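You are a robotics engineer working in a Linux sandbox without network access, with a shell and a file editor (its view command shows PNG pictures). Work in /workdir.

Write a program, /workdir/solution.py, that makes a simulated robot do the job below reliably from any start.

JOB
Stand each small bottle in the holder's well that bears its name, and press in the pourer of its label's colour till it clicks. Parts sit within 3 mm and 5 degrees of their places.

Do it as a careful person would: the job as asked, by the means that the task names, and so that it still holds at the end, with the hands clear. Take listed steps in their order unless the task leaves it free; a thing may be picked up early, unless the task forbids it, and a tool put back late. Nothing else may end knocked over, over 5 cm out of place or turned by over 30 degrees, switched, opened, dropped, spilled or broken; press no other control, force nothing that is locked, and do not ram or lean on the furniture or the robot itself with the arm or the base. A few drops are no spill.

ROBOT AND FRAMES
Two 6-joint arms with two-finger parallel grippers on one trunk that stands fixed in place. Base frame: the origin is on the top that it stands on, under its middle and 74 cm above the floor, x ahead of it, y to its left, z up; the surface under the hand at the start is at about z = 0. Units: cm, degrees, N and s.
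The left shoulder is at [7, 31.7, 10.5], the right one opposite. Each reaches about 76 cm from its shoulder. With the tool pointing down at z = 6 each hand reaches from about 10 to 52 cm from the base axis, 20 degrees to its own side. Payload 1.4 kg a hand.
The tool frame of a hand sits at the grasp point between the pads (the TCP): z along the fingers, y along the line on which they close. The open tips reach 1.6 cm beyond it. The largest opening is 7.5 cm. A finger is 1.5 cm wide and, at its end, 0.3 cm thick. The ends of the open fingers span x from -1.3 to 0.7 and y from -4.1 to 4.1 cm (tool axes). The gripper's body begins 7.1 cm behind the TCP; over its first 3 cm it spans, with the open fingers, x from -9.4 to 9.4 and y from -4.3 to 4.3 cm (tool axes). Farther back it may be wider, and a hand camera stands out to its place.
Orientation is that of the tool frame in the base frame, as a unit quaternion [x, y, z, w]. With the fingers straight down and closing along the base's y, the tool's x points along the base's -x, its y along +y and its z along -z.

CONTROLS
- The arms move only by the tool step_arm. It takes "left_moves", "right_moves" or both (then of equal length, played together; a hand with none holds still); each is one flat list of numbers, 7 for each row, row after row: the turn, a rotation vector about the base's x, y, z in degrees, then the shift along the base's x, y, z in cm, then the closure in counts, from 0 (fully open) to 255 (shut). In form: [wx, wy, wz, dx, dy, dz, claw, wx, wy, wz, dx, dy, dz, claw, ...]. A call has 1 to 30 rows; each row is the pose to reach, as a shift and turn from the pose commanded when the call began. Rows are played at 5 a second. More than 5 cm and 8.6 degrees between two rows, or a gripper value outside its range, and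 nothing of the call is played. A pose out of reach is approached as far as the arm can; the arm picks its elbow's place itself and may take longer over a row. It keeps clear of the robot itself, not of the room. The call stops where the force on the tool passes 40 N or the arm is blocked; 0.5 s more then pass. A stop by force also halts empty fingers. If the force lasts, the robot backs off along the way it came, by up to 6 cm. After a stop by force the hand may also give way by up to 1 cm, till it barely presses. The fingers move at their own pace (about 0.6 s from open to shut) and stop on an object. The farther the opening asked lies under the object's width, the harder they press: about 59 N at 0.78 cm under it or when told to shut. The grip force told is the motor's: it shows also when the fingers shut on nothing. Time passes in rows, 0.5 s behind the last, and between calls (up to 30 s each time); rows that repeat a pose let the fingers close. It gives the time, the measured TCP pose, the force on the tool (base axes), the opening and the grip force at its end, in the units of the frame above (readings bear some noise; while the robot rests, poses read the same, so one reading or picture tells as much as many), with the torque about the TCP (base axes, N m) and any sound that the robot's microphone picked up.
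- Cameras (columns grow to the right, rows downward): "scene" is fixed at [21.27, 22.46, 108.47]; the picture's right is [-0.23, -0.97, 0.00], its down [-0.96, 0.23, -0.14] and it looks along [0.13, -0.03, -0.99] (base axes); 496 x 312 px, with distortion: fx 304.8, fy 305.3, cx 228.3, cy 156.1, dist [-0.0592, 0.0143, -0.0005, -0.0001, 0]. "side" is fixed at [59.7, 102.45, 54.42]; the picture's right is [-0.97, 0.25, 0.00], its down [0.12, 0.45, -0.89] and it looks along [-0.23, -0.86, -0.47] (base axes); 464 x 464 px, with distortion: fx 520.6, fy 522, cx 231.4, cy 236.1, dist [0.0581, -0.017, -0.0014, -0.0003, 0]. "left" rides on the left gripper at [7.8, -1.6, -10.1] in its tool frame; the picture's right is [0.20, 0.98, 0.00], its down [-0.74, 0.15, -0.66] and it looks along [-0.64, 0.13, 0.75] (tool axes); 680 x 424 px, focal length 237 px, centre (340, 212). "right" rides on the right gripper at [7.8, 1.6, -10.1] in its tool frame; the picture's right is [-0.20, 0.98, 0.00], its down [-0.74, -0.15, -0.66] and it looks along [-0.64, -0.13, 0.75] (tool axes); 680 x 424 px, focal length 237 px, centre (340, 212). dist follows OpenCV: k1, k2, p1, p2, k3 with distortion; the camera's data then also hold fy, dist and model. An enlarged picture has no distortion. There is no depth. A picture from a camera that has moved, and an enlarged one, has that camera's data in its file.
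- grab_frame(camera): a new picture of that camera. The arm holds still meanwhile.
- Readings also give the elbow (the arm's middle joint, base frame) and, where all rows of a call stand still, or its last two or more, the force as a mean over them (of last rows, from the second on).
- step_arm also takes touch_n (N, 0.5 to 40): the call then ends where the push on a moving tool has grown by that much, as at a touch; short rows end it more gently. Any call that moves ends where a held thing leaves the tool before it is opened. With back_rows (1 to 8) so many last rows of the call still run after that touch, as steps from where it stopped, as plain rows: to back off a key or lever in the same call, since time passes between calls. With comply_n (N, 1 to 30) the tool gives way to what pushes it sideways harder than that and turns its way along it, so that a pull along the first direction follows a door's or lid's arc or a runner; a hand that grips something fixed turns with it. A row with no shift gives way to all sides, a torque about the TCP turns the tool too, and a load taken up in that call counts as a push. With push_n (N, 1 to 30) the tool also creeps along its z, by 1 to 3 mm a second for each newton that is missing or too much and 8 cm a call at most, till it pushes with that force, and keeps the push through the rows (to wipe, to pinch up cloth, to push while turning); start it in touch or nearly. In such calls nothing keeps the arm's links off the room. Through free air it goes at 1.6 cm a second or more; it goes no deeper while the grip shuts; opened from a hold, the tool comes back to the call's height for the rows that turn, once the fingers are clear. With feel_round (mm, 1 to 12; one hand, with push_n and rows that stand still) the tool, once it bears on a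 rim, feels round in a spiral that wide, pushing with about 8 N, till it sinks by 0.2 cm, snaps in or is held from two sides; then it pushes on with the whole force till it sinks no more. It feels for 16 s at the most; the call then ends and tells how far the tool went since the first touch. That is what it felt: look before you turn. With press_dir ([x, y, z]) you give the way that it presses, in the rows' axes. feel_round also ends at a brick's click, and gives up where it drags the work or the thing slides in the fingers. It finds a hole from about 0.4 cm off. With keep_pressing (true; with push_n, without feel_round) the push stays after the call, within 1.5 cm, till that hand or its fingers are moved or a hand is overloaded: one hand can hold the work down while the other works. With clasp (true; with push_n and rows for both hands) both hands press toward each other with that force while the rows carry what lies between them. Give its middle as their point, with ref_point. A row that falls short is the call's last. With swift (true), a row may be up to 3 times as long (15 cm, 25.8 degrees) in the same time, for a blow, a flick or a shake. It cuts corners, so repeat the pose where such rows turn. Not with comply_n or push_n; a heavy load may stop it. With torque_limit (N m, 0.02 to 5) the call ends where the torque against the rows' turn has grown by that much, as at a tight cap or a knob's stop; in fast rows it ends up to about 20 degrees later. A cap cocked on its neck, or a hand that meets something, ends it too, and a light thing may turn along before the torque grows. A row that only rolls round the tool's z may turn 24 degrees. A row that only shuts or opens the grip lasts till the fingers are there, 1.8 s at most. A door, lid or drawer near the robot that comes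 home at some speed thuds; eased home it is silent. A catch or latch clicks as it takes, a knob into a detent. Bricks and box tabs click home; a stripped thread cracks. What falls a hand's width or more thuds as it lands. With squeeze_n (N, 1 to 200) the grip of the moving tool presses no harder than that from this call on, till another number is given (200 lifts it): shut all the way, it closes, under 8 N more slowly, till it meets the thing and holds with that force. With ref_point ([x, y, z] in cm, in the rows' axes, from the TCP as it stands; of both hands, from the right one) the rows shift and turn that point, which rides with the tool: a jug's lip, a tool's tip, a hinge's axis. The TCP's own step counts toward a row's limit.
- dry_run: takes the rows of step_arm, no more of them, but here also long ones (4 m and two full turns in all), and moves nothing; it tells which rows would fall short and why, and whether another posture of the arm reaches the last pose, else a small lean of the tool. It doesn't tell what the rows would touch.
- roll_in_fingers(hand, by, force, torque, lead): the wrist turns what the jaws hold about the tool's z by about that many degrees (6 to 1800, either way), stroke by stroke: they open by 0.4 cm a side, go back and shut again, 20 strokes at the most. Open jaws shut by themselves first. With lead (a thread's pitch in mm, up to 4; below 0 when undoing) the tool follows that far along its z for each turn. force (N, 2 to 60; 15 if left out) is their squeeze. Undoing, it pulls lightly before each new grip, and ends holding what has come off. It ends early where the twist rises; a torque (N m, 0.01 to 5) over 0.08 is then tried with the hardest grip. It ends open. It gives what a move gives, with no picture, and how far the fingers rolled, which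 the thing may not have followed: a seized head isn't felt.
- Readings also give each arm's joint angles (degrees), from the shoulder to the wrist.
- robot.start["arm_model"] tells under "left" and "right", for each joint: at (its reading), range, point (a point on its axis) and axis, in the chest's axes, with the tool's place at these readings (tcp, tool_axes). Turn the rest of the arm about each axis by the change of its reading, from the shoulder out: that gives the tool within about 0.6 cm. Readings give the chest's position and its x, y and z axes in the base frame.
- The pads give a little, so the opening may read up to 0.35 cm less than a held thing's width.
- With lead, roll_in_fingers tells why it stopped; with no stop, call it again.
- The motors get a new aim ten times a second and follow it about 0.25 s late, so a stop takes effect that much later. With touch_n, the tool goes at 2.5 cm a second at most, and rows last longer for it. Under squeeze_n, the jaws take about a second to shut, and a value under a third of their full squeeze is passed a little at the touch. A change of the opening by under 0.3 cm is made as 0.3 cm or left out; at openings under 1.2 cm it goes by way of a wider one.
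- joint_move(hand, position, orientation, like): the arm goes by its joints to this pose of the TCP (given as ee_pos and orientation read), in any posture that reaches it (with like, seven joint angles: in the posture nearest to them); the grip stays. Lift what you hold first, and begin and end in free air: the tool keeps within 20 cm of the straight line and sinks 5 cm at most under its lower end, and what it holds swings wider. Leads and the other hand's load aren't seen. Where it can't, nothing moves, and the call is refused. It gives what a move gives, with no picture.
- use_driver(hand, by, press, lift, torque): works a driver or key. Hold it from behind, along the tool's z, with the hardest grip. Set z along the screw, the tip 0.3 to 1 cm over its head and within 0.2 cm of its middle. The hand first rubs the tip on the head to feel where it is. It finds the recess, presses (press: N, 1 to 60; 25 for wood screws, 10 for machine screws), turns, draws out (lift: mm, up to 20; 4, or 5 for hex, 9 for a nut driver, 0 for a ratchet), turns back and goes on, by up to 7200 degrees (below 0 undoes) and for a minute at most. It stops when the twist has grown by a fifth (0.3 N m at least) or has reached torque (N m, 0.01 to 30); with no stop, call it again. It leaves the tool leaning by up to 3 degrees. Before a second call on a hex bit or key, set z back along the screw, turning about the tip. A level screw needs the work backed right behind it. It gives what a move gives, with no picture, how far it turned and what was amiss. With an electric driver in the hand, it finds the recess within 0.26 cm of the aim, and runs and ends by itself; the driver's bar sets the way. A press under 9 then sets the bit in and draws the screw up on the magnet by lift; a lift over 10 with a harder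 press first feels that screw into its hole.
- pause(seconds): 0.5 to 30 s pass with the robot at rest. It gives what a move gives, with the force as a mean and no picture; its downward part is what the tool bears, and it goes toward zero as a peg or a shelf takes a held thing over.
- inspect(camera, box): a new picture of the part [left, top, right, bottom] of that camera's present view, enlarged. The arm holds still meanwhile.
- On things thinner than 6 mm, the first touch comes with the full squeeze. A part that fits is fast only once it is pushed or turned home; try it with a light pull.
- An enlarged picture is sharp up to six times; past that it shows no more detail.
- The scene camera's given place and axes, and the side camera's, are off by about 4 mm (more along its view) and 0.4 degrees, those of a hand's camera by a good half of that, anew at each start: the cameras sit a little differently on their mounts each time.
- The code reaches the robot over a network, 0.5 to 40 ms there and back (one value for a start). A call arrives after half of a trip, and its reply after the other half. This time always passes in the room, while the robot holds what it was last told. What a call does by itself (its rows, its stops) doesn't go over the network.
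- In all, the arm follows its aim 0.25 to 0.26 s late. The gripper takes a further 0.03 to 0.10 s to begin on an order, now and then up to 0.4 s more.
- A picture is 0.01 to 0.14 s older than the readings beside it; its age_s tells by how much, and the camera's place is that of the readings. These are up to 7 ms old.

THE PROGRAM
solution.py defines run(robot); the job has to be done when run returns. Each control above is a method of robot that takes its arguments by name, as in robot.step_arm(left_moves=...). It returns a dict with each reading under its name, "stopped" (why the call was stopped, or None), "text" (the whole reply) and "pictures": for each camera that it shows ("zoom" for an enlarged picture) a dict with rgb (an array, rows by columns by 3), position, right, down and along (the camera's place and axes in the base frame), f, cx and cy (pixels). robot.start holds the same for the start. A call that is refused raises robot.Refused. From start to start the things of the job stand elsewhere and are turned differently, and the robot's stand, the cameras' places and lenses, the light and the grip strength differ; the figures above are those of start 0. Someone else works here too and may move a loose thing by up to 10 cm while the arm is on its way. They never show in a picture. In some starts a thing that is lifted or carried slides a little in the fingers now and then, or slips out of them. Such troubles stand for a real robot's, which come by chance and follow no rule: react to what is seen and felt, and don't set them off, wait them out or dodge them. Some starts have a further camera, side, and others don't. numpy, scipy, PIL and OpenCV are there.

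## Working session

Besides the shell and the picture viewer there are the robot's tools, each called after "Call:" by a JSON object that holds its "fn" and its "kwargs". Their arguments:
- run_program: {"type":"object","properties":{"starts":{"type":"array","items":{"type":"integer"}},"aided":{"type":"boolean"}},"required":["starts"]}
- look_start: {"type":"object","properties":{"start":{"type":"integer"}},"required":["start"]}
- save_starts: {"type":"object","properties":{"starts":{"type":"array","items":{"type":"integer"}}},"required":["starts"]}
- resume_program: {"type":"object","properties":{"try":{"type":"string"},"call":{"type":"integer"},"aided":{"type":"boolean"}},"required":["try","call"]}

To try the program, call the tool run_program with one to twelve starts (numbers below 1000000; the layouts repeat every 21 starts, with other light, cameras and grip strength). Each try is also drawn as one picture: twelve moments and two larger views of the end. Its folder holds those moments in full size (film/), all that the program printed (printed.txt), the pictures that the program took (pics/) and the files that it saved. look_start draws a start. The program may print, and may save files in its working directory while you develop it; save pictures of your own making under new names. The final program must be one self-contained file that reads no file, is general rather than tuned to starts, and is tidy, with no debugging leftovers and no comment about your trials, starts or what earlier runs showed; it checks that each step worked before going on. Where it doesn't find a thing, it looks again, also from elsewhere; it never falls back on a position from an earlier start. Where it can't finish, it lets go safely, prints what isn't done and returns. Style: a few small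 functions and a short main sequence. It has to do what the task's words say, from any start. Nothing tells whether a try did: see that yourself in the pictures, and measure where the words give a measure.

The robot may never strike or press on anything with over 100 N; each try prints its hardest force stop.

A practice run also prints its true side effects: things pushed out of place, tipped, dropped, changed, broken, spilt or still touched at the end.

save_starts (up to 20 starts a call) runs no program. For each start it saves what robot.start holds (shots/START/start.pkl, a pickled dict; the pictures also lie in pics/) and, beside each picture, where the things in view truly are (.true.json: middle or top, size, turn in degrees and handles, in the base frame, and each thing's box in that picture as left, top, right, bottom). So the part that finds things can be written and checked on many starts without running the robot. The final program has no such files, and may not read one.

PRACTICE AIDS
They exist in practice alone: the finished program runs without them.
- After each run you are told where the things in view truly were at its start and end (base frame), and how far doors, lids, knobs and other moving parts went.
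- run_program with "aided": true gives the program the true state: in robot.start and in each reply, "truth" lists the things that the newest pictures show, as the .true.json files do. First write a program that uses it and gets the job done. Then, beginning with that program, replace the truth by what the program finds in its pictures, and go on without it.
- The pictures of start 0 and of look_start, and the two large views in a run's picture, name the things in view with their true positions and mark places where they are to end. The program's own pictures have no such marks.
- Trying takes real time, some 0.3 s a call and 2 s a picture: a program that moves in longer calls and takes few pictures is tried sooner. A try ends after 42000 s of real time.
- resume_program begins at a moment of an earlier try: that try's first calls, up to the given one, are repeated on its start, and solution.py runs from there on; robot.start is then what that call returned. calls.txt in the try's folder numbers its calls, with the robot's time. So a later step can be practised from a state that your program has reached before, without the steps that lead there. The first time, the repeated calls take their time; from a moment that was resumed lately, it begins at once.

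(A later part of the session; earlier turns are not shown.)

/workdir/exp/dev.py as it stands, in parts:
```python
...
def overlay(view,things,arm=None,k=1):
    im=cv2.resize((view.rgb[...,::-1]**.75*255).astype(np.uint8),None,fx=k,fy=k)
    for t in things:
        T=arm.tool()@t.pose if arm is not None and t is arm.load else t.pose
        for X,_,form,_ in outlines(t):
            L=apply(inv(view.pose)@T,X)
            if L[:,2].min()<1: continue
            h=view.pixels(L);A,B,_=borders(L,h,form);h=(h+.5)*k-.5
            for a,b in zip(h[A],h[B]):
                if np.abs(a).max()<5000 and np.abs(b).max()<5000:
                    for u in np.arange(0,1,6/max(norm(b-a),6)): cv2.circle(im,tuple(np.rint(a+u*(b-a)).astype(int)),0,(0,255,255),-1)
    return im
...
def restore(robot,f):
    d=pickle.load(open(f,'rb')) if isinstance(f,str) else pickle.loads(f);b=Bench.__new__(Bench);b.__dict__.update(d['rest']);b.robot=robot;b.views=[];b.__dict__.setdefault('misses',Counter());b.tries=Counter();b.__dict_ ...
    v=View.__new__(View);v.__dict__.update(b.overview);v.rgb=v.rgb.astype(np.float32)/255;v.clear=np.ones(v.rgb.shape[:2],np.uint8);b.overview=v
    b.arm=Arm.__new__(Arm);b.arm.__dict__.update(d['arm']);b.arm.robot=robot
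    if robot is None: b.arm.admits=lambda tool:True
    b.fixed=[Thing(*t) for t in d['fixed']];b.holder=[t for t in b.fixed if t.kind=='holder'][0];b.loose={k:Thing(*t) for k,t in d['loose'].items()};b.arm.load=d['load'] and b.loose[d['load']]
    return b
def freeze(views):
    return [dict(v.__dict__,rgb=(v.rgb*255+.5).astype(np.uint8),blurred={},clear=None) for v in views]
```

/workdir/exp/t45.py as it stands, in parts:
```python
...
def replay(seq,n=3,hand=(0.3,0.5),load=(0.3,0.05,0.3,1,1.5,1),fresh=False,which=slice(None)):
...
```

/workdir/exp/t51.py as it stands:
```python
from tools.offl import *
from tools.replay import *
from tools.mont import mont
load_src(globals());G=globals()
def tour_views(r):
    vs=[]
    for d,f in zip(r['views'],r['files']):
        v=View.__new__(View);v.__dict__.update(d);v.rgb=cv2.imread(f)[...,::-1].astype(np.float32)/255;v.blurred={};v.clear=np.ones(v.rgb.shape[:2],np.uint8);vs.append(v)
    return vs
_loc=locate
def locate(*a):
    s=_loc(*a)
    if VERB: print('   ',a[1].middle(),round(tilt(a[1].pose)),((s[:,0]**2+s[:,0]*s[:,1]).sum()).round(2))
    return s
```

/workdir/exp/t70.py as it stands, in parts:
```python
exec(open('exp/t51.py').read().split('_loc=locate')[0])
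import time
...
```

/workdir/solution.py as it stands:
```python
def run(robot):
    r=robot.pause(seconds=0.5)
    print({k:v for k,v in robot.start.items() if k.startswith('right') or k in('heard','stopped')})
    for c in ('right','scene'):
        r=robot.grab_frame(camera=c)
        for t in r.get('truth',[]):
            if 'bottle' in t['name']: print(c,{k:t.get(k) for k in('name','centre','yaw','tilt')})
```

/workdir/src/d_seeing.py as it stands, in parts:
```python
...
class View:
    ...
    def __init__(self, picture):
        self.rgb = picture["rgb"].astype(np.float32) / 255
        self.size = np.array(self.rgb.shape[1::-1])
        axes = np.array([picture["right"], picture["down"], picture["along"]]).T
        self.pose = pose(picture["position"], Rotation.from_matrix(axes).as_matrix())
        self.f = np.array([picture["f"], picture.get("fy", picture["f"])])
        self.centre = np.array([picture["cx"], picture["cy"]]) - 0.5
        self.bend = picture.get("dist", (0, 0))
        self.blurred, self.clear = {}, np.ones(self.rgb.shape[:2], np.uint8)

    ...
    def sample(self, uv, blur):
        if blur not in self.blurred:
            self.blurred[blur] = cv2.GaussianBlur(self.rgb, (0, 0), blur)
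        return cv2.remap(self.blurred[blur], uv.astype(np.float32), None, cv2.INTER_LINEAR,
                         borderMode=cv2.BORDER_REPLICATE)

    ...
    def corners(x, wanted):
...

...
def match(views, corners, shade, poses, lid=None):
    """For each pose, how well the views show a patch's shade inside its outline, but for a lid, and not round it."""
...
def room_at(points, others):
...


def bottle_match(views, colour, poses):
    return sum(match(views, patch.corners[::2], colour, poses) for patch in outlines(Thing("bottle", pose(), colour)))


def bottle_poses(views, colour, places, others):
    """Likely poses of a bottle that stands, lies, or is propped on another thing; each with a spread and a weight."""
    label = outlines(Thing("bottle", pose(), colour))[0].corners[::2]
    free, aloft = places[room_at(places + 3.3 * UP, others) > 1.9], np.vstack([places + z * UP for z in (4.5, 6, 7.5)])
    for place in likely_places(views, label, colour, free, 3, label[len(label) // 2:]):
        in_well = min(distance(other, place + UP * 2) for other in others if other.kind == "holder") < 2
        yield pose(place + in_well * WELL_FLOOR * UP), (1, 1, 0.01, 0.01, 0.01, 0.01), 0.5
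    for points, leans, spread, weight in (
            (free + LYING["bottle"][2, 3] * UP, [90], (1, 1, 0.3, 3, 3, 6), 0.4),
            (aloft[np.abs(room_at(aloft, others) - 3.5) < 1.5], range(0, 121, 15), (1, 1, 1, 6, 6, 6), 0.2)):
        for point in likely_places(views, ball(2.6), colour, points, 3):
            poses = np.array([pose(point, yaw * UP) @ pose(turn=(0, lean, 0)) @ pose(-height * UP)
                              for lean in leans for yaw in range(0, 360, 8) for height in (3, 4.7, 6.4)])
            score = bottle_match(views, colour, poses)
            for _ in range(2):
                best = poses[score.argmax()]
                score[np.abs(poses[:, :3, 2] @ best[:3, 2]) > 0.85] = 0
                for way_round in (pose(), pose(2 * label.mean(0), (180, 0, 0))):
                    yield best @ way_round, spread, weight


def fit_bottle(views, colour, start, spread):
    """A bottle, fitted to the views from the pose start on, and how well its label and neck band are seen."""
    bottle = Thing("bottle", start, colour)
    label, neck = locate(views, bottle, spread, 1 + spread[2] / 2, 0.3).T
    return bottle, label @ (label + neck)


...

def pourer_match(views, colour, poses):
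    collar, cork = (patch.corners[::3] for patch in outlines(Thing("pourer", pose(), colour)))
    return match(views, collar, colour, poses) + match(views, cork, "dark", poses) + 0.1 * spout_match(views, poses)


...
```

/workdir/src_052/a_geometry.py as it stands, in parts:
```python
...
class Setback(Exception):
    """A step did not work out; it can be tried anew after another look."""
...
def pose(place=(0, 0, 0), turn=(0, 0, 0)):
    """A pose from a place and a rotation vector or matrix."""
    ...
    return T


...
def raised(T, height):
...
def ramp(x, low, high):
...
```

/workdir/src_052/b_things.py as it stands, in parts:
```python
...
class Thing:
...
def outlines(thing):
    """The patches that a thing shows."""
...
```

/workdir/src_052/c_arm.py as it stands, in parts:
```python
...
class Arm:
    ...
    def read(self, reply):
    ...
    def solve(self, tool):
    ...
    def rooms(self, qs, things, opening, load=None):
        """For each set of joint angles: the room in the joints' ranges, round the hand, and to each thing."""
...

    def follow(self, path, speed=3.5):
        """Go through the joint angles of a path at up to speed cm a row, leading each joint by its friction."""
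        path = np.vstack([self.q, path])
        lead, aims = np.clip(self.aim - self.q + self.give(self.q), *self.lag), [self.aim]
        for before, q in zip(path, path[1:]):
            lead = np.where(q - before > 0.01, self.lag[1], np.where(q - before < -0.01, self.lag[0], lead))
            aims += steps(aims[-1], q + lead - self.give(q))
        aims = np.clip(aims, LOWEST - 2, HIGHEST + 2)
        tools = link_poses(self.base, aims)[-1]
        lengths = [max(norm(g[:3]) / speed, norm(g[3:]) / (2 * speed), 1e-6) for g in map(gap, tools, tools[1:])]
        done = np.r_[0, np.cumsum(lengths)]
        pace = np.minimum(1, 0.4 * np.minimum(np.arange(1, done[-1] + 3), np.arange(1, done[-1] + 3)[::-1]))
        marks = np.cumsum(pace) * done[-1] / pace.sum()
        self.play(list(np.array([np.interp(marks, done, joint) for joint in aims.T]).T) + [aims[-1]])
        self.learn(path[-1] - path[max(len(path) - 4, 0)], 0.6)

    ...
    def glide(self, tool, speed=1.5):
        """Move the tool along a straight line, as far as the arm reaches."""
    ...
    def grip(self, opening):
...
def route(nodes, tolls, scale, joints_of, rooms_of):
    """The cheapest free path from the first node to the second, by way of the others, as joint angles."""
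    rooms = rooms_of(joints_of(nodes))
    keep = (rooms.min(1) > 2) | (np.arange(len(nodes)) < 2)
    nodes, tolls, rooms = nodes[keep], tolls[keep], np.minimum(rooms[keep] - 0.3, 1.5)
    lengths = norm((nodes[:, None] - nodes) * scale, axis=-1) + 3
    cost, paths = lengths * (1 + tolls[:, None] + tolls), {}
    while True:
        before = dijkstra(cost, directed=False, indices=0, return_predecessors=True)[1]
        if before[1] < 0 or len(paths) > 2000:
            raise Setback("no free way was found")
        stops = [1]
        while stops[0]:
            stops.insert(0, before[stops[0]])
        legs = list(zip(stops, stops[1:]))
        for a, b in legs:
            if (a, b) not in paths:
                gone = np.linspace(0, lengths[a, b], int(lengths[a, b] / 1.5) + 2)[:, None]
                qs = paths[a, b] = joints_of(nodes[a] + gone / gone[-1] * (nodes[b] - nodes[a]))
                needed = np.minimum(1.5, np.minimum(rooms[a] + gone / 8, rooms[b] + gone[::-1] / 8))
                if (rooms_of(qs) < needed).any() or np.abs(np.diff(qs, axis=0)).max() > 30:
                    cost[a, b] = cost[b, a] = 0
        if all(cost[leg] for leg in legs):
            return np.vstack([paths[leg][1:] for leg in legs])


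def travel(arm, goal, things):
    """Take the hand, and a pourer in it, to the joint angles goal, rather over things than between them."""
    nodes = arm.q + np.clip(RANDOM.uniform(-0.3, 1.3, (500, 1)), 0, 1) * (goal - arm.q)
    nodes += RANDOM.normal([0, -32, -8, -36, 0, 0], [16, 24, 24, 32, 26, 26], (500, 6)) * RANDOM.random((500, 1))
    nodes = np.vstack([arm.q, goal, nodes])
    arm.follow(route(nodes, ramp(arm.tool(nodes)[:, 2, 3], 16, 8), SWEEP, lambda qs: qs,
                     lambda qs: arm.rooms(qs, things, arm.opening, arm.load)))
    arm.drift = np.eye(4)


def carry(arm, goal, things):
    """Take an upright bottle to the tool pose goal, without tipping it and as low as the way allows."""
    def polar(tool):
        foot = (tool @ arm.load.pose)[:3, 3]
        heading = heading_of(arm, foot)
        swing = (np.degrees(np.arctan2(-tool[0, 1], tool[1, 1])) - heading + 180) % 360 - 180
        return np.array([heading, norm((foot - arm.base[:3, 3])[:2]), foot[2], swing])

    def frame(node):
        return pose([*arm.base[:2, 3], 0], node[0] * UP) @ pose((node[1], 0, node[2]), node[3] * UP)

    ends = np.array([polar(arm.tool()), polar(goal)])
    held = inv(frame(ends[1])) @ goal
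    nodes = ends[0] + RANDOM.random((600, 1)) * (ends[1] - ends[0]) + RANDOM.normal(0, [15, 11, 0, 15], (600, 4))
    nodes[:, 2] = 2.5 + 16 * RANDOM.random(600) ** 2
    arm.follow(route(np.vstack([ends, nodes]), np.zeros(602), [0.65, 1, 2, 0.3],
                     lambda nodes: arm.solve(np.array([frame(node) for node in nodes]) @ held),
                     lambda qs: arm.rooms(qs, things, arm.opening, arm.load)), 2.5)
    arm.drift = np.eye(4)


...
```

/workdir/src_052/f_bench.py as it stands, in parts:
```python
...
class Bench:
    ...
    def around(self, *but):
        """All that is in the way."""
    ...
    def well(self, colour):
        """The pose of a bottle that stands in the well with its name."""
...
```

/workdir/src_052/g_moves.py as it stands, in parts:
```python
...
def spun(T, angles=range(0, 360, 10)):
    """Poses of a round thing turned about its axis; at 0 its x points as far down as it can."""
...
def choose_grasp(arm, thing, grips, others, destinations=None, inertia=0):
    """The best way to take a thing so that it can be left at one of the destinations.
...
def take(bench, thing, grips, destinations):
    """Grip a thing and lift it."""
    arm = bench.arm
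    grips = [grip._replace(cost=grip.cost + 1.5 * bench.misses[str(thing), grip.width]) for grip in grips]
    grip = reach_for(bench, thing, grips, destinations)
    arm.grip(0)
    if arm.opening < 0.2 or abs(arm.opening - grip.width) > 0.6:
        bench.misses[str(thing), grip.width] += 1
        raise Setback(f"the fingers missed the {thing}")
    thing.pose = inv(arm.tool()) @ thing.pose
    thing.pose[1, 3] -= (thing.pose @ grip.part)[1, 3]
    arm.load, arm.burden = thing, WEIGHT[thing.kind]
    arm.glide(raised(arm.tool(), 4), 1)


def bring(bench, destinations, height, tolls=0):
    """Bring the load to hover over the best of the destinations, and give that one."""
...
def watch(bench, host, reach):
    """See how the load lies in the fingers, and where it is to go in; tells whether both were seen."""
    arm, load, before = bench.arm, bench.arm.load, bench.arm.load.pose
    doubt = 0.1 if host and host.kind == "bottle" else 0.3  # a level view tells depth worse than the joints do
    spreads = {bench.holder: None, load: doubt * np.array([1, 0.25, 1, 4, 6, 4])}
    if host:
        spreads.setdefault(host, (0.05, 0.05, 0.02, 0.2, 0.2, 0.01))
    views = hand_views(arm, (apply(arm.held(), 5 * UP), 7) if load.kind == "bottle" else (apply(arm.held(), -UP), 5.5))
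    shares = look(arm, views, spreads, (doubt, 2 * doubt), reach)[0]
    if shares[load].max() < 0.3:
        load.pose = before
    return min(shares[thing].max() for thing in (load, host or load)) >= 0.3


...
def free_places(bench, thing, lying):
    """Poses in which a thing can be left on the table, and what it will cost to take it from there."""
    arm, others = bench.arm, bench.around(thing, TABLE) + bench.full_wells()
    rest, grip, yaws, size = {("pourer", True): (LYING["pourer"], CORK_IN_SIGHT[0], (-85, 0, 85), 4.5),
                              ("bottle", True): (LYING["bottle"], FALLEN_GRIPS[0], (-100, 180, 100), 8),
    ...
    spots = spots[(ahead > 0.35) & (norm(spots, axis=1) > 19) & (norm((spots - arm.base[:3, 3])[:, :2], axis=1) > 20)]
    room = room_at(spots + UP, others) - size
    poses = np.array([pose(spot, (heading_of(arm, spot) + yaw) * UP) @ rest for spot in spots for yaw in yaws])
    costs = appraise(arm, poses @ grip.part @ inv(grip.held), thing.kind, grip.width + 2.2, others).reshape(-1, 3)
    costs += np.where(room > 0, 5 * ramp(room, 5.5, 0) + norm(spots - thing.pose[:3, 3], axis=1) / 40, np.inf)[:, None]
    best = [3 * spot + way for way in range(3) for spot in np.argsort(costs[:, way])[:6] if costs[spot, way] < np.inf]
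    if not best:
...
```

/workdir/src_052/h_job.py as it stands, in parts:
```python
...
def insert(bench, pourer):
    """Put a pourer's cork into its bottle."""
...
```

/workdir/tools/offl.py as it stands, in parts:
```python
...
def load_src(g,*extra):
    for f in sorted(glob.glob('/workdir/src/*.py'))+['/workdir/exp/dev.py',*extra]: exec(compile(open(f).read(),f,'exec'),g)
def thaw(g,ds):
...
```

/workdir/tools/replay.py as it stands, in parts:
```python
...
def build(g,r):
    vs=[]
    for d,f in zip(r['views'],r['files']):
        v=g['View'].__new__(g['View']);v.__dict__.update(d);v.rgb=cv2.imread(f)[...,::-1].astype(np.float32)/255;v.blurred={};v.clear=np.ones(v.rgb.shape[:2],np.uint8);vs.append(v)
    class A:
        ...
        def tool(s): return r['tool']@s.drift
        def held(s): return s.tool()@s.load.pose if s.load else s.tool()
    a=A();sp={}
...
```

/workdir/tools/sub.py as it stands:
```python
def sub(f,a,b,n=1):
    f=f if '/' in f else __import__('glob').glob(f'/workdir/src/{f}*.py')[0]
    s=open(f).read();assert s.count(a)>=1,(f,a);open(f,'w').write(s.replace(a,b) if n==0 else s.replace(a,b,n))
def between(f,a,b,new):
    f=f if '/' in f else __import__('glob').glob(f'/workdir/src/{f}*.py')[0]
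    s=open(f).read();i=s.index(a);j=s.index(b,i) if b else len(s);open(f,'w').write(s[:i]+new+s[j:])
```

View /workdir/v/m.jpg

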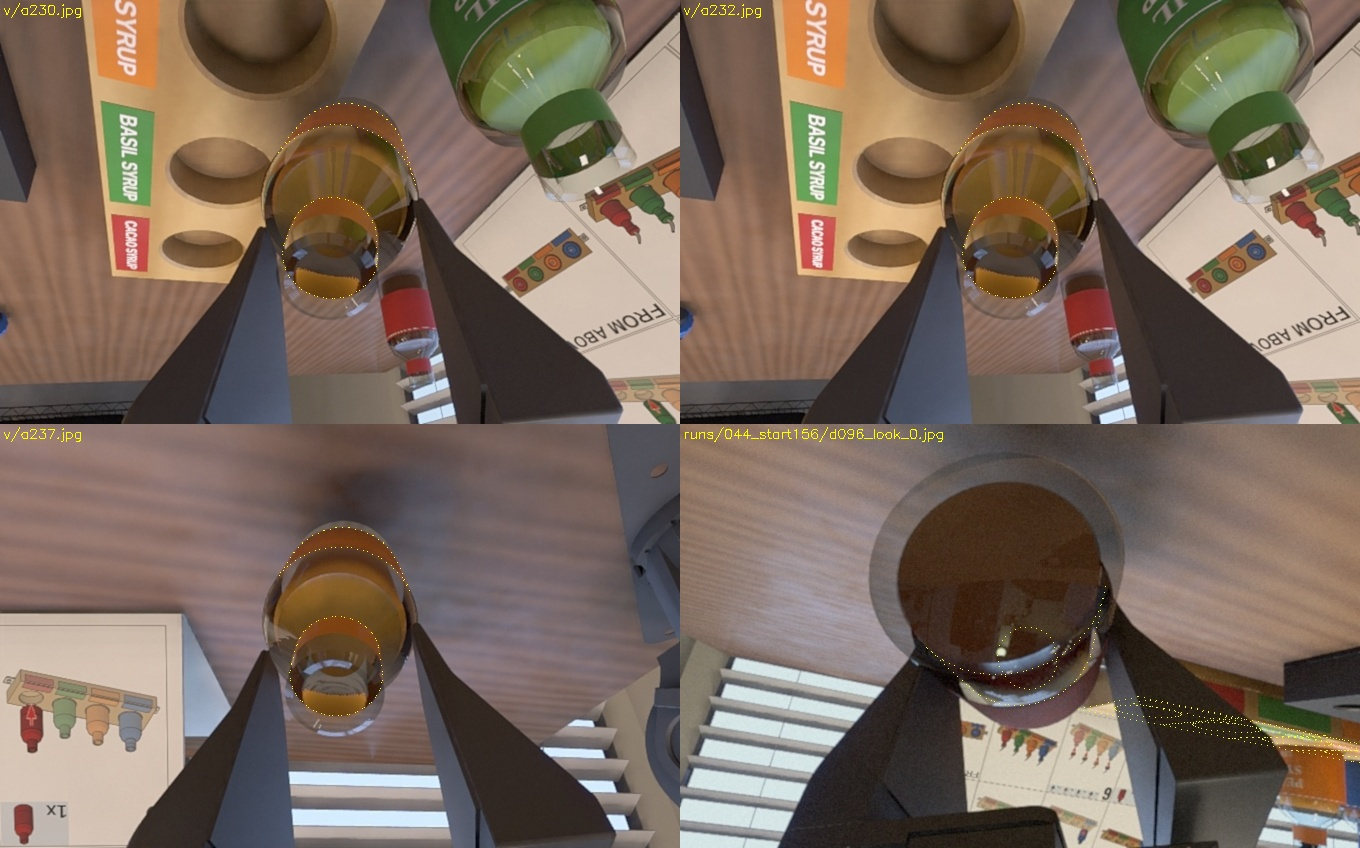

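```bash
cd /workdir; python3 - <<'EOF'
import sys;sys.path.insert(0,'tools')
from sub import *
between('d','def bottle_match','def bottle_poses','''def best_leans(views, colour, poses, count, apart):
    """The few poses of a bottle that the views match best, with their axes so many degrees apart."""
    score = sum(match(views, patch.corners[::2], colour, poses) for patch in outlines(Thing("bottle", pose(), colour)))
    for _ in range(count):
        best = poses[score.argmax()]
        score[np.abs(poses[:, :3, 2] @ best[:3, 2]) > np.cos(np.radians(apart))] = 0
        yield best


''')
between('d','            score = bottle_match(views, colour, poses)','def fit_bottle','''            for best in best_leans(views, colour, poses, 2, 32):
                yield best, spread, weight
                yield best @ pose(2 * label.mean(0), (180, 0, 0)), spread, weight


''')
sub('d','''def pourer_match(''','''def spot_held(views, colour, tool, held):
    """The same for a bottle that may have slid and swung between the fingers from where it was held."""
    poses = tool @ np.array([pose(turn=(0, swing, 0)) @ held @ pose(-slide * UP)
                             for swing in range(-60, 61, 6) for slide in np.arange(-2, 6, 0.4)])
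    return max((fit_bottle(views, colour, start, (0.3, 0.3, 0.3, 3, 3, 3))
                for start in best_leans(views, colour, poses, 3, 11)), key=lambda pair: pair[1])


def pourer_match(''')
sub('d','self.rgb = picture["rgb"].astype(np.float32) / 255','self.rgb = picture["rgb"]')
sub('d','self.blurred[blur] = cv2.GaussianBlur(self.rgb, (0, 0), blur)','self.blurred[blur] = np.uint16(256 * cv2.GaussianBlur(np.float32(self.rgb), (0, 0), blur))')
sub('d','borderMode=cv2.BORDER_REPLICATE)','borderMode=cv2.BORDER_REPLICATE) / np.float32(256 * 255)')
sub('g','''    if shares[load].max() < 0.3:
        load.pose = before
''','''    if load.kind == "bottle" and shares[load].max(0).sum() < 1:
        slid, sureness = spot_held(views, load.colour, arm.tool(), before)
        if sureness > 1.5:
            load.pose = inv(arm.tool()) @ slid.pose
            raise Setback(f"the {load} has slid in the fingers")
    if shares[load].max() < 0.3:
        load.pose = before
''')
sub('g','''    arm.glide(raised(arm.tool(), 4), 1)
''','''    arm.glide(raised(arm.tool(), 4), 1)
    if thing.kind == "bottle":
        watch(bench, None, 1.0)
''')
sub('g','''    room = room_at(spots + UP, others) - size
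''','''    room, here = room_at(spots + UP, others) - size, (arm.held() if arm.load else thing.pose)[:3, 3]
''')
sub('g','norm(spots - thing.pose[:3, 3], axis=1) / 40','norm(spots - here, axis=1) / 40')
sub('c','''    """Take the hand, and a pourer in it, to the joint angles goal, rather over things than between them."""''','''    """Go to the joint angles goal: with an empty hand rather over things, with a load low and more slowly."""''')
sub('c','''    arm.follow(route(nodes, ramp(arm.tool(nodes)[:, 2, 3], 16, 8), SWEEP, lambda qs: qs,
                     lambda qs: arm.rooms(qs, things, arm.opening, arm.load)))
''','''    heights = arm.tool(nodes)[:, 2, 3]
    tolls, speed = (ramp(heights, 8, 24), 2.5) if arm.load else (ramp(heights, 16, 8), 3.5)
    arm.follow(route(nodes, tolls, SWEEP, lambda qs: qs, lambda qs: arm.rooms(qs, things, arm.opening, arm.load)), speed)
''')
sub('c','''    nodes[:, 2] = 2.5 + 16 * RANDOM.random(600) ** 2
''','''    nodes[:, 2] = 3.5 + 16 * RANDOM.random(600) ** 2
    sagged = Thing("bottle", arm.load.pose @ pose(-1.5 * UP))  # leaves room for it to slide in the fingers
''')
sub('c','''                     lambda qs: arm.rooms(qs, things, arm.opening, arm.load)), 2.5)''','''                     lambda qs: arm.rooms(qs, things, arm.opening, sagged)), 2.5)''')
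sub('c','def follow(self, path, speed=3.5):','def follow(self, path, speed):')
sub('exp/dev.py','view.rgb[...,::-1]**.75*255','(view.rgb[...,::-1]/255)**.75*255')
sub('exp/dev.py','v.rgb=v.rgb.astype(np.float32)/255;','')
sub('exp/dev.py','rgb=(v.rgb*255+.5).astype(np.uint8),','')
sub('exp/t51.py','.astype(np.float32)/255','.copy()')
sub('tools/replay.py','.astype(np.float32)/255','.copy()')
EOF
grep -n "follow(" src/*.py; awk 'length>120{print FILENAME": "FNR}' src/*.py
cat > exp/t75.py <<'EOF'
exec(open('exp/t70.py').read())
import glob,sys
# paths of loaded travels and carries, from saved states
res=[]
for run in sorted(glob.glob('runs/050*')):
    L=open(run+'/log.txt').read().split('\n')
    for i,l in enumerate(L):
        if l.startswith(('>> insert','>> stand')) and L[i+1].startswith('saved'):
            b=restore(None,f'{run}/state{L[i+1].split()[1]}.pkl');arm=b.arm;_,step,c,k=l.split();t=b.loose[k,c]
            dest=spun(b.well(c)@(SEAT if k=='pourer' else pose()))
            g=choose_grasp(arm,t,CORK_IN_SIGHT if k=='pourer' else BOTTLE_GRIPS,b.around(t,TABLE),dest)
            if not g.grip: continue
            t.pose=inv(g.tool)@t.pose;arm.load=t;arm.q=arm.solve(raised(g.tool,3.8));arm.opening=g.grip.width
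            def follow(path,speed=3.5): res.append((k,arm.held(path)[:,:3,3]))
            arm.follow=follow;t0=time.time()
            try: bring(b,dest,4)
            except Setback as e: print(run,l,e);continue
            P=res[-1][1];s=np.r_[0,np.cumsum(norm(np.diff(P,axis=0),axis=1))]
            print(run[9:],k,c,'len %.0f'%s[-1],'z',np.interp(np.linspace(0,1,9)*s[-1],s,P[:,2]).round(0),'%.1fs'%(time.time()-t0))
EOF
python3 - < exp/t75.py | sort -k2,2 -s | head -120
```

```text
src/c_arm.py:160:    def follow(self, path, speed):
src/c_arm.py:209:            self.follow(path[within], speed)
src/c_arm.py:267:    arm.follow(route(nodes, tolls, SWEEP, lambda qs: qs, lambda qs: arm.rooms(qs, things, arm.opening, arm.load)), speed)
src/c_arm.py:287:    arm.follow(route(np.vstack([ends, nodes]), np.zeros(602), [0.65, 1, 2, 0.3],
src/c_arm.py: 267
runs/050_start176 >> insert red pourer no free way was found
runs/050_start183 >> insert orange pourer no free way was found
runs/050_start183 >> insert red pourer no free way was found
start174 bottle blue len 12 z [4. 5. 7. 7. 7. 6. 6. 5. 5.] 0.2s
start174 bottle orange len 25 z [4. 5. 6. 7. 7. 7. 6. 6. 5.] 0.3s
start174 bottle green len 25 z [4. 5. 6. 7. 8. 7. 6. 6. 5.] 0.3s
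start174 bottle red len 21 z [4. 5. 5. 6. 6. 6. 6. 5. 5.] 0.3s
start176 bottle blue len 21 z [4. 5. 6. 7. 7. 6. 6. 6. 5.] 0.4s
start176 bottle orange len 30 z [4. 5. 6. 6. 7. 7. 7. 6. 5.] 2.7s
start176 bottle green len 13 z [4. 5. 6. 6. 6. 6. 5. 5. 5.] 0.2s
start176 bottle red len 21 z [4. 4. 5. 5. 6. 6. 6. 5. 5.] 0.3s
start177 bottle blue len 17 z [4. 6. 7. 7. 6. 6. 6. 5. 5.] 0.4s
start177 bottle orange len 34 z [4. 5. 6. 7. 7. 7. 7. 7. 5.] 0.8s
start177 bottle green len 34 z [4. 5. 6. 7. 8. 7. 6. 6. 5.] 0.5s
start177 bottle red len 12 z [4. 6. 7. 7. 7. 6. 6. 5. 5.] 0.2s
start178 bottle blue len 22 z [4. 5. 6. 6. 7. 6. 6. 5. 5.] 0.4s
start178 bottle orange len 22 z [4. 6. 6. 7. 7. 6. 6. 5. 5.] 0.4s
start178 bottle green len 31 z [4. 5. 6. 7. 8. 7. 7. 6. 5.] 0.7s
start178 bottle red len 13 z [4. 6. 7. 7. 6. 6. 6. 5. 5.] 0.2s
start179 bottle blue len 24 z [4. 5. 5. 6. 7. 7. 6. 6. 5.] 0.4s
start179 bottle orange len 17 z [4. 5. 6. 7. 7. 6. 6. 5. 5.] 0.3s
start179 bottle green len 15 z [4. 5. 6. 6. 6. 6. 6. 5. 5.] 0.2s
start179 bottle red len 25 z [4. 5. 6. 7. 6. 6. 6. 5. 5.] 0.2s
start180 bottle blue len 13 z [4. 5. 6. 7. 6. 6. 6. 5. 5.] 0.2s
start180 bottle orange len 46 z [ 4.  9. 13. 13. 12. 10.  9.  7.  5.] 14.6s
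start180 bottle green len 23 z [4. 5. 5. 6. 6. 6. 6. 5. 5.] 0.3s
start180 bottle red len 17 z [4. 6. 7. 6. 6. 6. 6. 5. 5.] 0.2s
start181 bottle blue len 17 z [4. 5. 6. 6. 6. 6. 6. 5. 5.] 0.2s
start181 bottle blue len 18 z [4. 5. 5. 6. 6. 6. 6. 5. 5.] 0.4s
start181 bottle orange len 13 z [4. 5. 6. 7. 8. 8. 7. 6. 5.] 0.3s
start181 bottle green len 30 z [4. 5. 5. 6. 7. 7. 6. 6. 5.] 0.4s
start181 bottle red len 28 z [4. 6. 8. 8. 7. 6. 6. 5. 5.] 0.5s
start182 bottle blue len 22 z [4. 5. 6. 7. 6. 6. 6. 5. 5.] 0.4s
start182 bottle orange len 27 z [4. 4. 5. 6. 7. 8. 7. 6. 5.] 1.3s
start182 bottle green len 28 z [4. 5. 6. 7. 7. 6. 6. 5. 5.] 0.3s
start182 bottle red len 24 z [4. 5. 6. 7. 6. 6. 6. 5. 5.] 0.3s
start183 bottle blue len 16 z [4. 5. 6. 7. 8. 7. 6. 6. 5.] 0.3s
start183 bottle orange len 22 z [4. 5. 6. 7. 7. 6. 6. 5. 5.] 0.3s
start183 bottle green len 18 z [4. 5. 6. 7. 7. 7. 6. 6. 5.] 0.2s
start183 bottle red len 23 z [4. 5. 5. 6. 6. 6. 6. 5. 5.] 0.3s
start184 bottle blue len 14 z [4. 5. 6. 6. 6. 6. 6. 5. 5.] 0.3s
start184 bottle orange len 27 z [4. 5. 5. 6. 7. 6. 6. 5. 5.] 1.0s
start184 bottle green len 14 z [4. 5. 6. 7. 7. 6. 6. 5. 5.] 0.3s
start184 bottle red len 14 z [4. 5. 5. 6. 7. 6. 6. 5. 5.] 0.2s
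start185 bottle blue len 14 z [4. 5. 6. 7. 7. 6. 6. 5. 5.] 0.3s
start185 bottle orange len 24 z [4. 5. 6. 7. 7. 6. 6. 5. 5.] 0.2s
start185 bottle green len 13 z [4. 5. 7. 6. 6. 6. 6. 5. 5.] 0.2s
start185 bottle red len 17 z [4. 5. 6. 6. 6. 6. 6. 5. 5.] 0.2s
start186 bottle blue len 25 z [4. 5. 6. 6. 7. 7. 6. 6. 5.] 0.6s
start186 bottle orange len 22 z [4. 5. 6. 6. 7. 7. 7. 6. 5.] 0.7s
start186 bottle green len 24 z [4. 5. 6. 7. 7. 7. 6. 6. 5.] 0.3s
start186 bottle red len 17 z [4. 5. 7. 8. 7. 6. 6. 5. 5.] 0.4s
start174 pourer blue len 44 z [ 5.  5.  6.  6.  6.  6.  9. 13. 15.] 1.3s
start174 pourer orange len 31 z [ 6.  7.  8. 10. 11. 13. 14. 14. 15.] 1.1s
start174 pourer green len 34 z [ 5.  5.  5.  6.  8.  9. 12. 14. 15.] 6.3s
start174 pourer red len 48 z [ 6. 10. 13. 15. 16. 17. 18. 18. 15.] 20.3s
start176 pourer blue len 42 z [ 5.  6.  6.  7.  9. 10. 12. 14. 15.] 2.5s
start176 pourer orange len 18 z [ 5.  6.  8.  9. 11. 12. 14. 15. 15.] 0.7s
start176 pourer green len 40 z [ 5.  4.  4.  5.  7.  9. 12. 14. 15.] 0.8s
start177 pourer blue len 57 z [ 5.  5.  6.  8. 10. 12. 14. 15. 15.] 0.2s
start177 pourer blue len 43 z [ 5.  6.  7.  8.  9. 11. 14. 14. 15.] 4.1s
start177 pourer orange len 28 z [ 5.  6.  6.  8. 11. 14. 15. 15. 15.] 3.5s
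start177 pourer green len 25 z [ 5.  5.  5.  6.  8. 10. 12. 15. 15.] 0.6s
start177 pourer red len 34 z [ 5.  4.  5.  6.  8. 11. 14. 15. 15.] 3.1s
start178 pourer blue len 39 z [ 5.  5.  5.  7.  9. 11. 12. 13. 15.] 4.7s
start178 pourer orange len 42 z [ 5.  7.  8.  8.  9.  9. 12. 14. 15.] 1.3s
start178 pourer green len 52 z [ 5.  8. 13. 18. 24. 25. 21. 18. 15.] 17.4s
start178 pourer red len 26 z [ 5.  4.  3.  4.  7.  9. 12. 14. 15.] 0.6s
start179 pourer blue len 50 z [ 5.  7. 10. 12. 13. 14. 15. 15. 15.] 3.4s
start179 pourer orange len 35 z [ 5.  6.  8.  9. 11. 12. 14. 15. 15.] 2.6s
start179 pourer orange len 38 z [ 5.  5.  6.  8. 10. 12. 15. 15. 15.] 0.4s
start179 pourer green len 33 z [ 5.  5.  6.  7. 10. 12. 14. 14. 15.] 1.7s
start179 pourer red len 48 z [ 5.  5.  7.  9. 11. 12. 12. 13. 15.] 19.0s
start180 pourer blue len 57 z [ 5.  6.  8. 10. 11. 13. 14. 14. 15.] 1.3s
start180 pourer orange len 47 z [ 5.  6.  6.  6.  6.  8. 10. 13. 15.] 1.9s
start180 pourer green len 32 z [ 5.  6.  6.  6.  6.  9. 12. 15. 15.] 0.7s
start180 pourer red len 54 z [ 5.  6.  8. 14. 19. 25. 23. 19. 15.] 10.6s
start181 pourer blue len 49 z [ 5.  7.  8.  9. 10. 12. 13. 14. 15.] 0.2s
start181 pourer orange len 51 z [ 6.  9. 11. 13. 14. 15. 15. 15. 15.] 0.4s
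start181 pourer green len 32 z [ 5.  7.  8.  9. 10. 11. 13. 14. 15.] 0.8s
start181 pourer red len 26 z [ 5.  5.  5.  7.  9. 12. 14. 15. 15.] 1.1s
start182 pourer blue len 20 z [ 6.  7.  8. 10. 11. 12. 13. 14. 15.] 0.6s
start182 pourer orange len 37 z [ 5.  6.  7.  7.  7.  9. 12. 15. 15.] 1.0s
start182 pourer green len 23 z [ 5.  5.  5.  6.  8. 10. 12. 14. 15.] 0.6s
start182 pourer red len 72 z [ 6. 10. 15. 21. 27. 33. 30. 22. 15.] 11.3s
start183 pourer blue len 35 z [ 5.  6.  6.  7.  7. 10. 13. 15. 15.] 2.5s
start183 pourer green len 33 z [ 6.  6.  5.  5.  6.  8. 11. 14. 15.] 1.4s
start184 pourer blue len 47 z [ 5.  6.  7.  7. 10. 13. 16. 16. 15.] 6.6s
start184 pourer orange len 40 z [ 5.  7.  9. 11. 13. 14. 15. 15. 15.] 3.9s
start184 pourer green len 18 z [ 5.  7.  9. 10. 12. 13. 15. 16. 15.] 1.0s
start184 pourer red len 22 z [ 5.  5.  5.  7.  9. 11. 14. 14. 15.] 1.0s
start185 pourer blue len 64 z [ 5.  7. 10. 11. 13. 14. 15. 15. 15.] 1.6s
start185 pourer orange len 29 z [ 5.  6.  6.  7.  8. 10. 12. 14. 15.] 1.7s
start185 pourer green len 34 z [ 6.  7. 10. 12. 14. 15. 16. 15. 15.] 15.0s
start185 pourer red len 20 z [ 5.  6.  7.  8. 10. 13. 14. 15. 15.] 1.0s
start186 pourer blue len 25 z [ 5.  5.  5.  6.  8. 10. 12. 14. 15.] 0.6s
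start186 pourer orange len 36 z [ 5.  5.  5.  4.  6.  9. 13. 16. 15.] 1.8s
start186 pourer green len 62 z [ 5.  7. 11. 17. 21. 26. 29. 22. 15.] 10.6s
start186 pourer red len 20 z [ 6.  8. 10. 12. 14. 15. 15. 15. 15.] 3.9s
```

```bash
cd /workdir; python3 - <<'EOF'
import sys;sys.path.insert(0,'tools')
from sub import *
sub('c','''    heights = arm.tool(nodes)[:, 2, 3]
    tolls, speed = (ramp(heights, 8, 24), 2.5) if arm.load else (ramp(heights, 16, 8), 3.5)
    arm.follow(route(nodes, tolls, SWEEP, lambda qs: qs, lambda qs: arm.rooms(qs, things, arm.opening, arm.load)), speed)
''','''    tolls = ramp(arm.tool(nodes)[:, 2, 3], *((8, 40) if arm.load else (16, 8)))
    path = route(nodes, tolls, SWEEP, lambda qs: qs, lambda qs: arm.rooms(qs, things, arm.opening, arm.load))
    arm.follow(path, 2.5 if arm.load else 3.5)
''')
sub('c','''                    cost[a, b] = cost[b, a] = 0
''','''                    cost[a, b] = cost[b, a] = 0
                    cost[[a, b]] *= 1.1  # other ways by these two are likely to be barred as well
''')
sub('c','dijkstra(cost, directed=False, indices=0,','dijkstra(cost, indices=0,')
EOF
python3 - < exp/t75.py | sort -k2,2 -s | grep -v "bottle.* 0\.[0-9]s" | awk '{t=$NF+0; if(t>1.5 || /no free/) print; s+=t;n++} END{print s/n,n}'
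```

```text
start180 bottle orange len 57 z [ 4.  6.  8. 10. 11. 11. 10.  7.  5.] 2.8s
start174 pourer blue len 38 z [ 5.  5.  6.  7.  9. 11. 13. 14. 15.] 1.6s
start174 pourer green len 40 z [ 6.  8. 10. 13. 16. 19. 20. 18. 15.] 2.7s
start174 pourer red len 56 z [ 6. 11. 16. 19. 23. 27. 23. 19. 15.] 3.4s
start176 pourer blue len 44 z [ 6.  9. 12. 14. 14. 15. 15. 15. 15.] 2.2s
start176 pourer red len 57 z [ 6. 12. 18. 21. 19. 19. 20. 21. 15.] 4.3s
start178 pourer blue len 42 z [ 5.  5.  7. 11. 15. 15. 15. 15. 15.] 2.6s
start178 pourer green len 53 z [ 5.  7. 12. 18. 20. 23. 24. 20. 15.] 3.3s
start179 pourer orange len 35 z [ 5.  7.  8. 11. 14. 14. 14. 15. 15.] 2.0s
start179 pourer red len 63 z [ 5.  7. 13. 18. 20. 23. 26. 21. 15.] 5.1s
start180 pourer orange len 47 z [ 5.  7. 10. 13. 16. 15. 15. 15. 15.] 1.9s
start180 pourer red len 66 z [ 6. 11. 18. 23. 21. 20. 19. 19. 15.] 2.9s
start182 pourer red len 52 z [ 6.  9. 15. 18. 21. 24. 21. 18. 15.] 2.7s
start183 pourer blue len 38 z [ 5.  7.  8. 10. 13. 15. 15. 15. 15.] 1.9s
start183 pourer orange len 50 z [ 5.  6.  9. 15. 20. 21. 19. 17. 15.] 4.0s
start183 pourer red len 57 z [ 6. 11. 17. 21. 20. 20. 19. 20. 15.] 5.4s
start184 pourer blue len 48 z [ 6.  8. 11. 14. 15. 15. 15. 15. 15.] 2.0s
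start185 pourer orange len 30 z [ 5.  6.  6.  7.  8. 10. 12. 15. 15.] 1.7s
start185 pourer green len 33 z [ 6.  8. 11. 14. 16. 19. 18. 17. 15.] 2.5s
start186 pourer green len 51 z [ 5.  7.  9. 14. 18. 20. 19. 18. 15.] 2.5s
1.66852 54
```

```bash
cd /workdir; ls; wc -l src/*.py; cat tools/build.sh; free -m; ls runs | tail -5
```

```text
__pycache__
exp
pics
runs
shots
solution.py
src
src_033
src_035
src_040
src_044
src_052
start0
tools
v
   88 src/a_geometry.py
  108 src/b_things.py
  296 src/c_arm.py
  350 src/d_seeing.py
  128 src/e_looking.py
  117 src/f_bench.py
  303 src/g_moves.py
  178 src/h_job.py
 1568 total
#!/bin/bash
# build.sh [extra files...]  -> solution.py
cd /workdir; cat src/*.py "$@" > solution.py; python3 -m py_compile solution.py && wc -l solution.py
               total        used        free      shared  buff/cache   available
Mem:            3987         402        3347          13         501        3584
Swap:              0           0           0
053_start199
054_start187
056_start187
057_start187
058_start187
```

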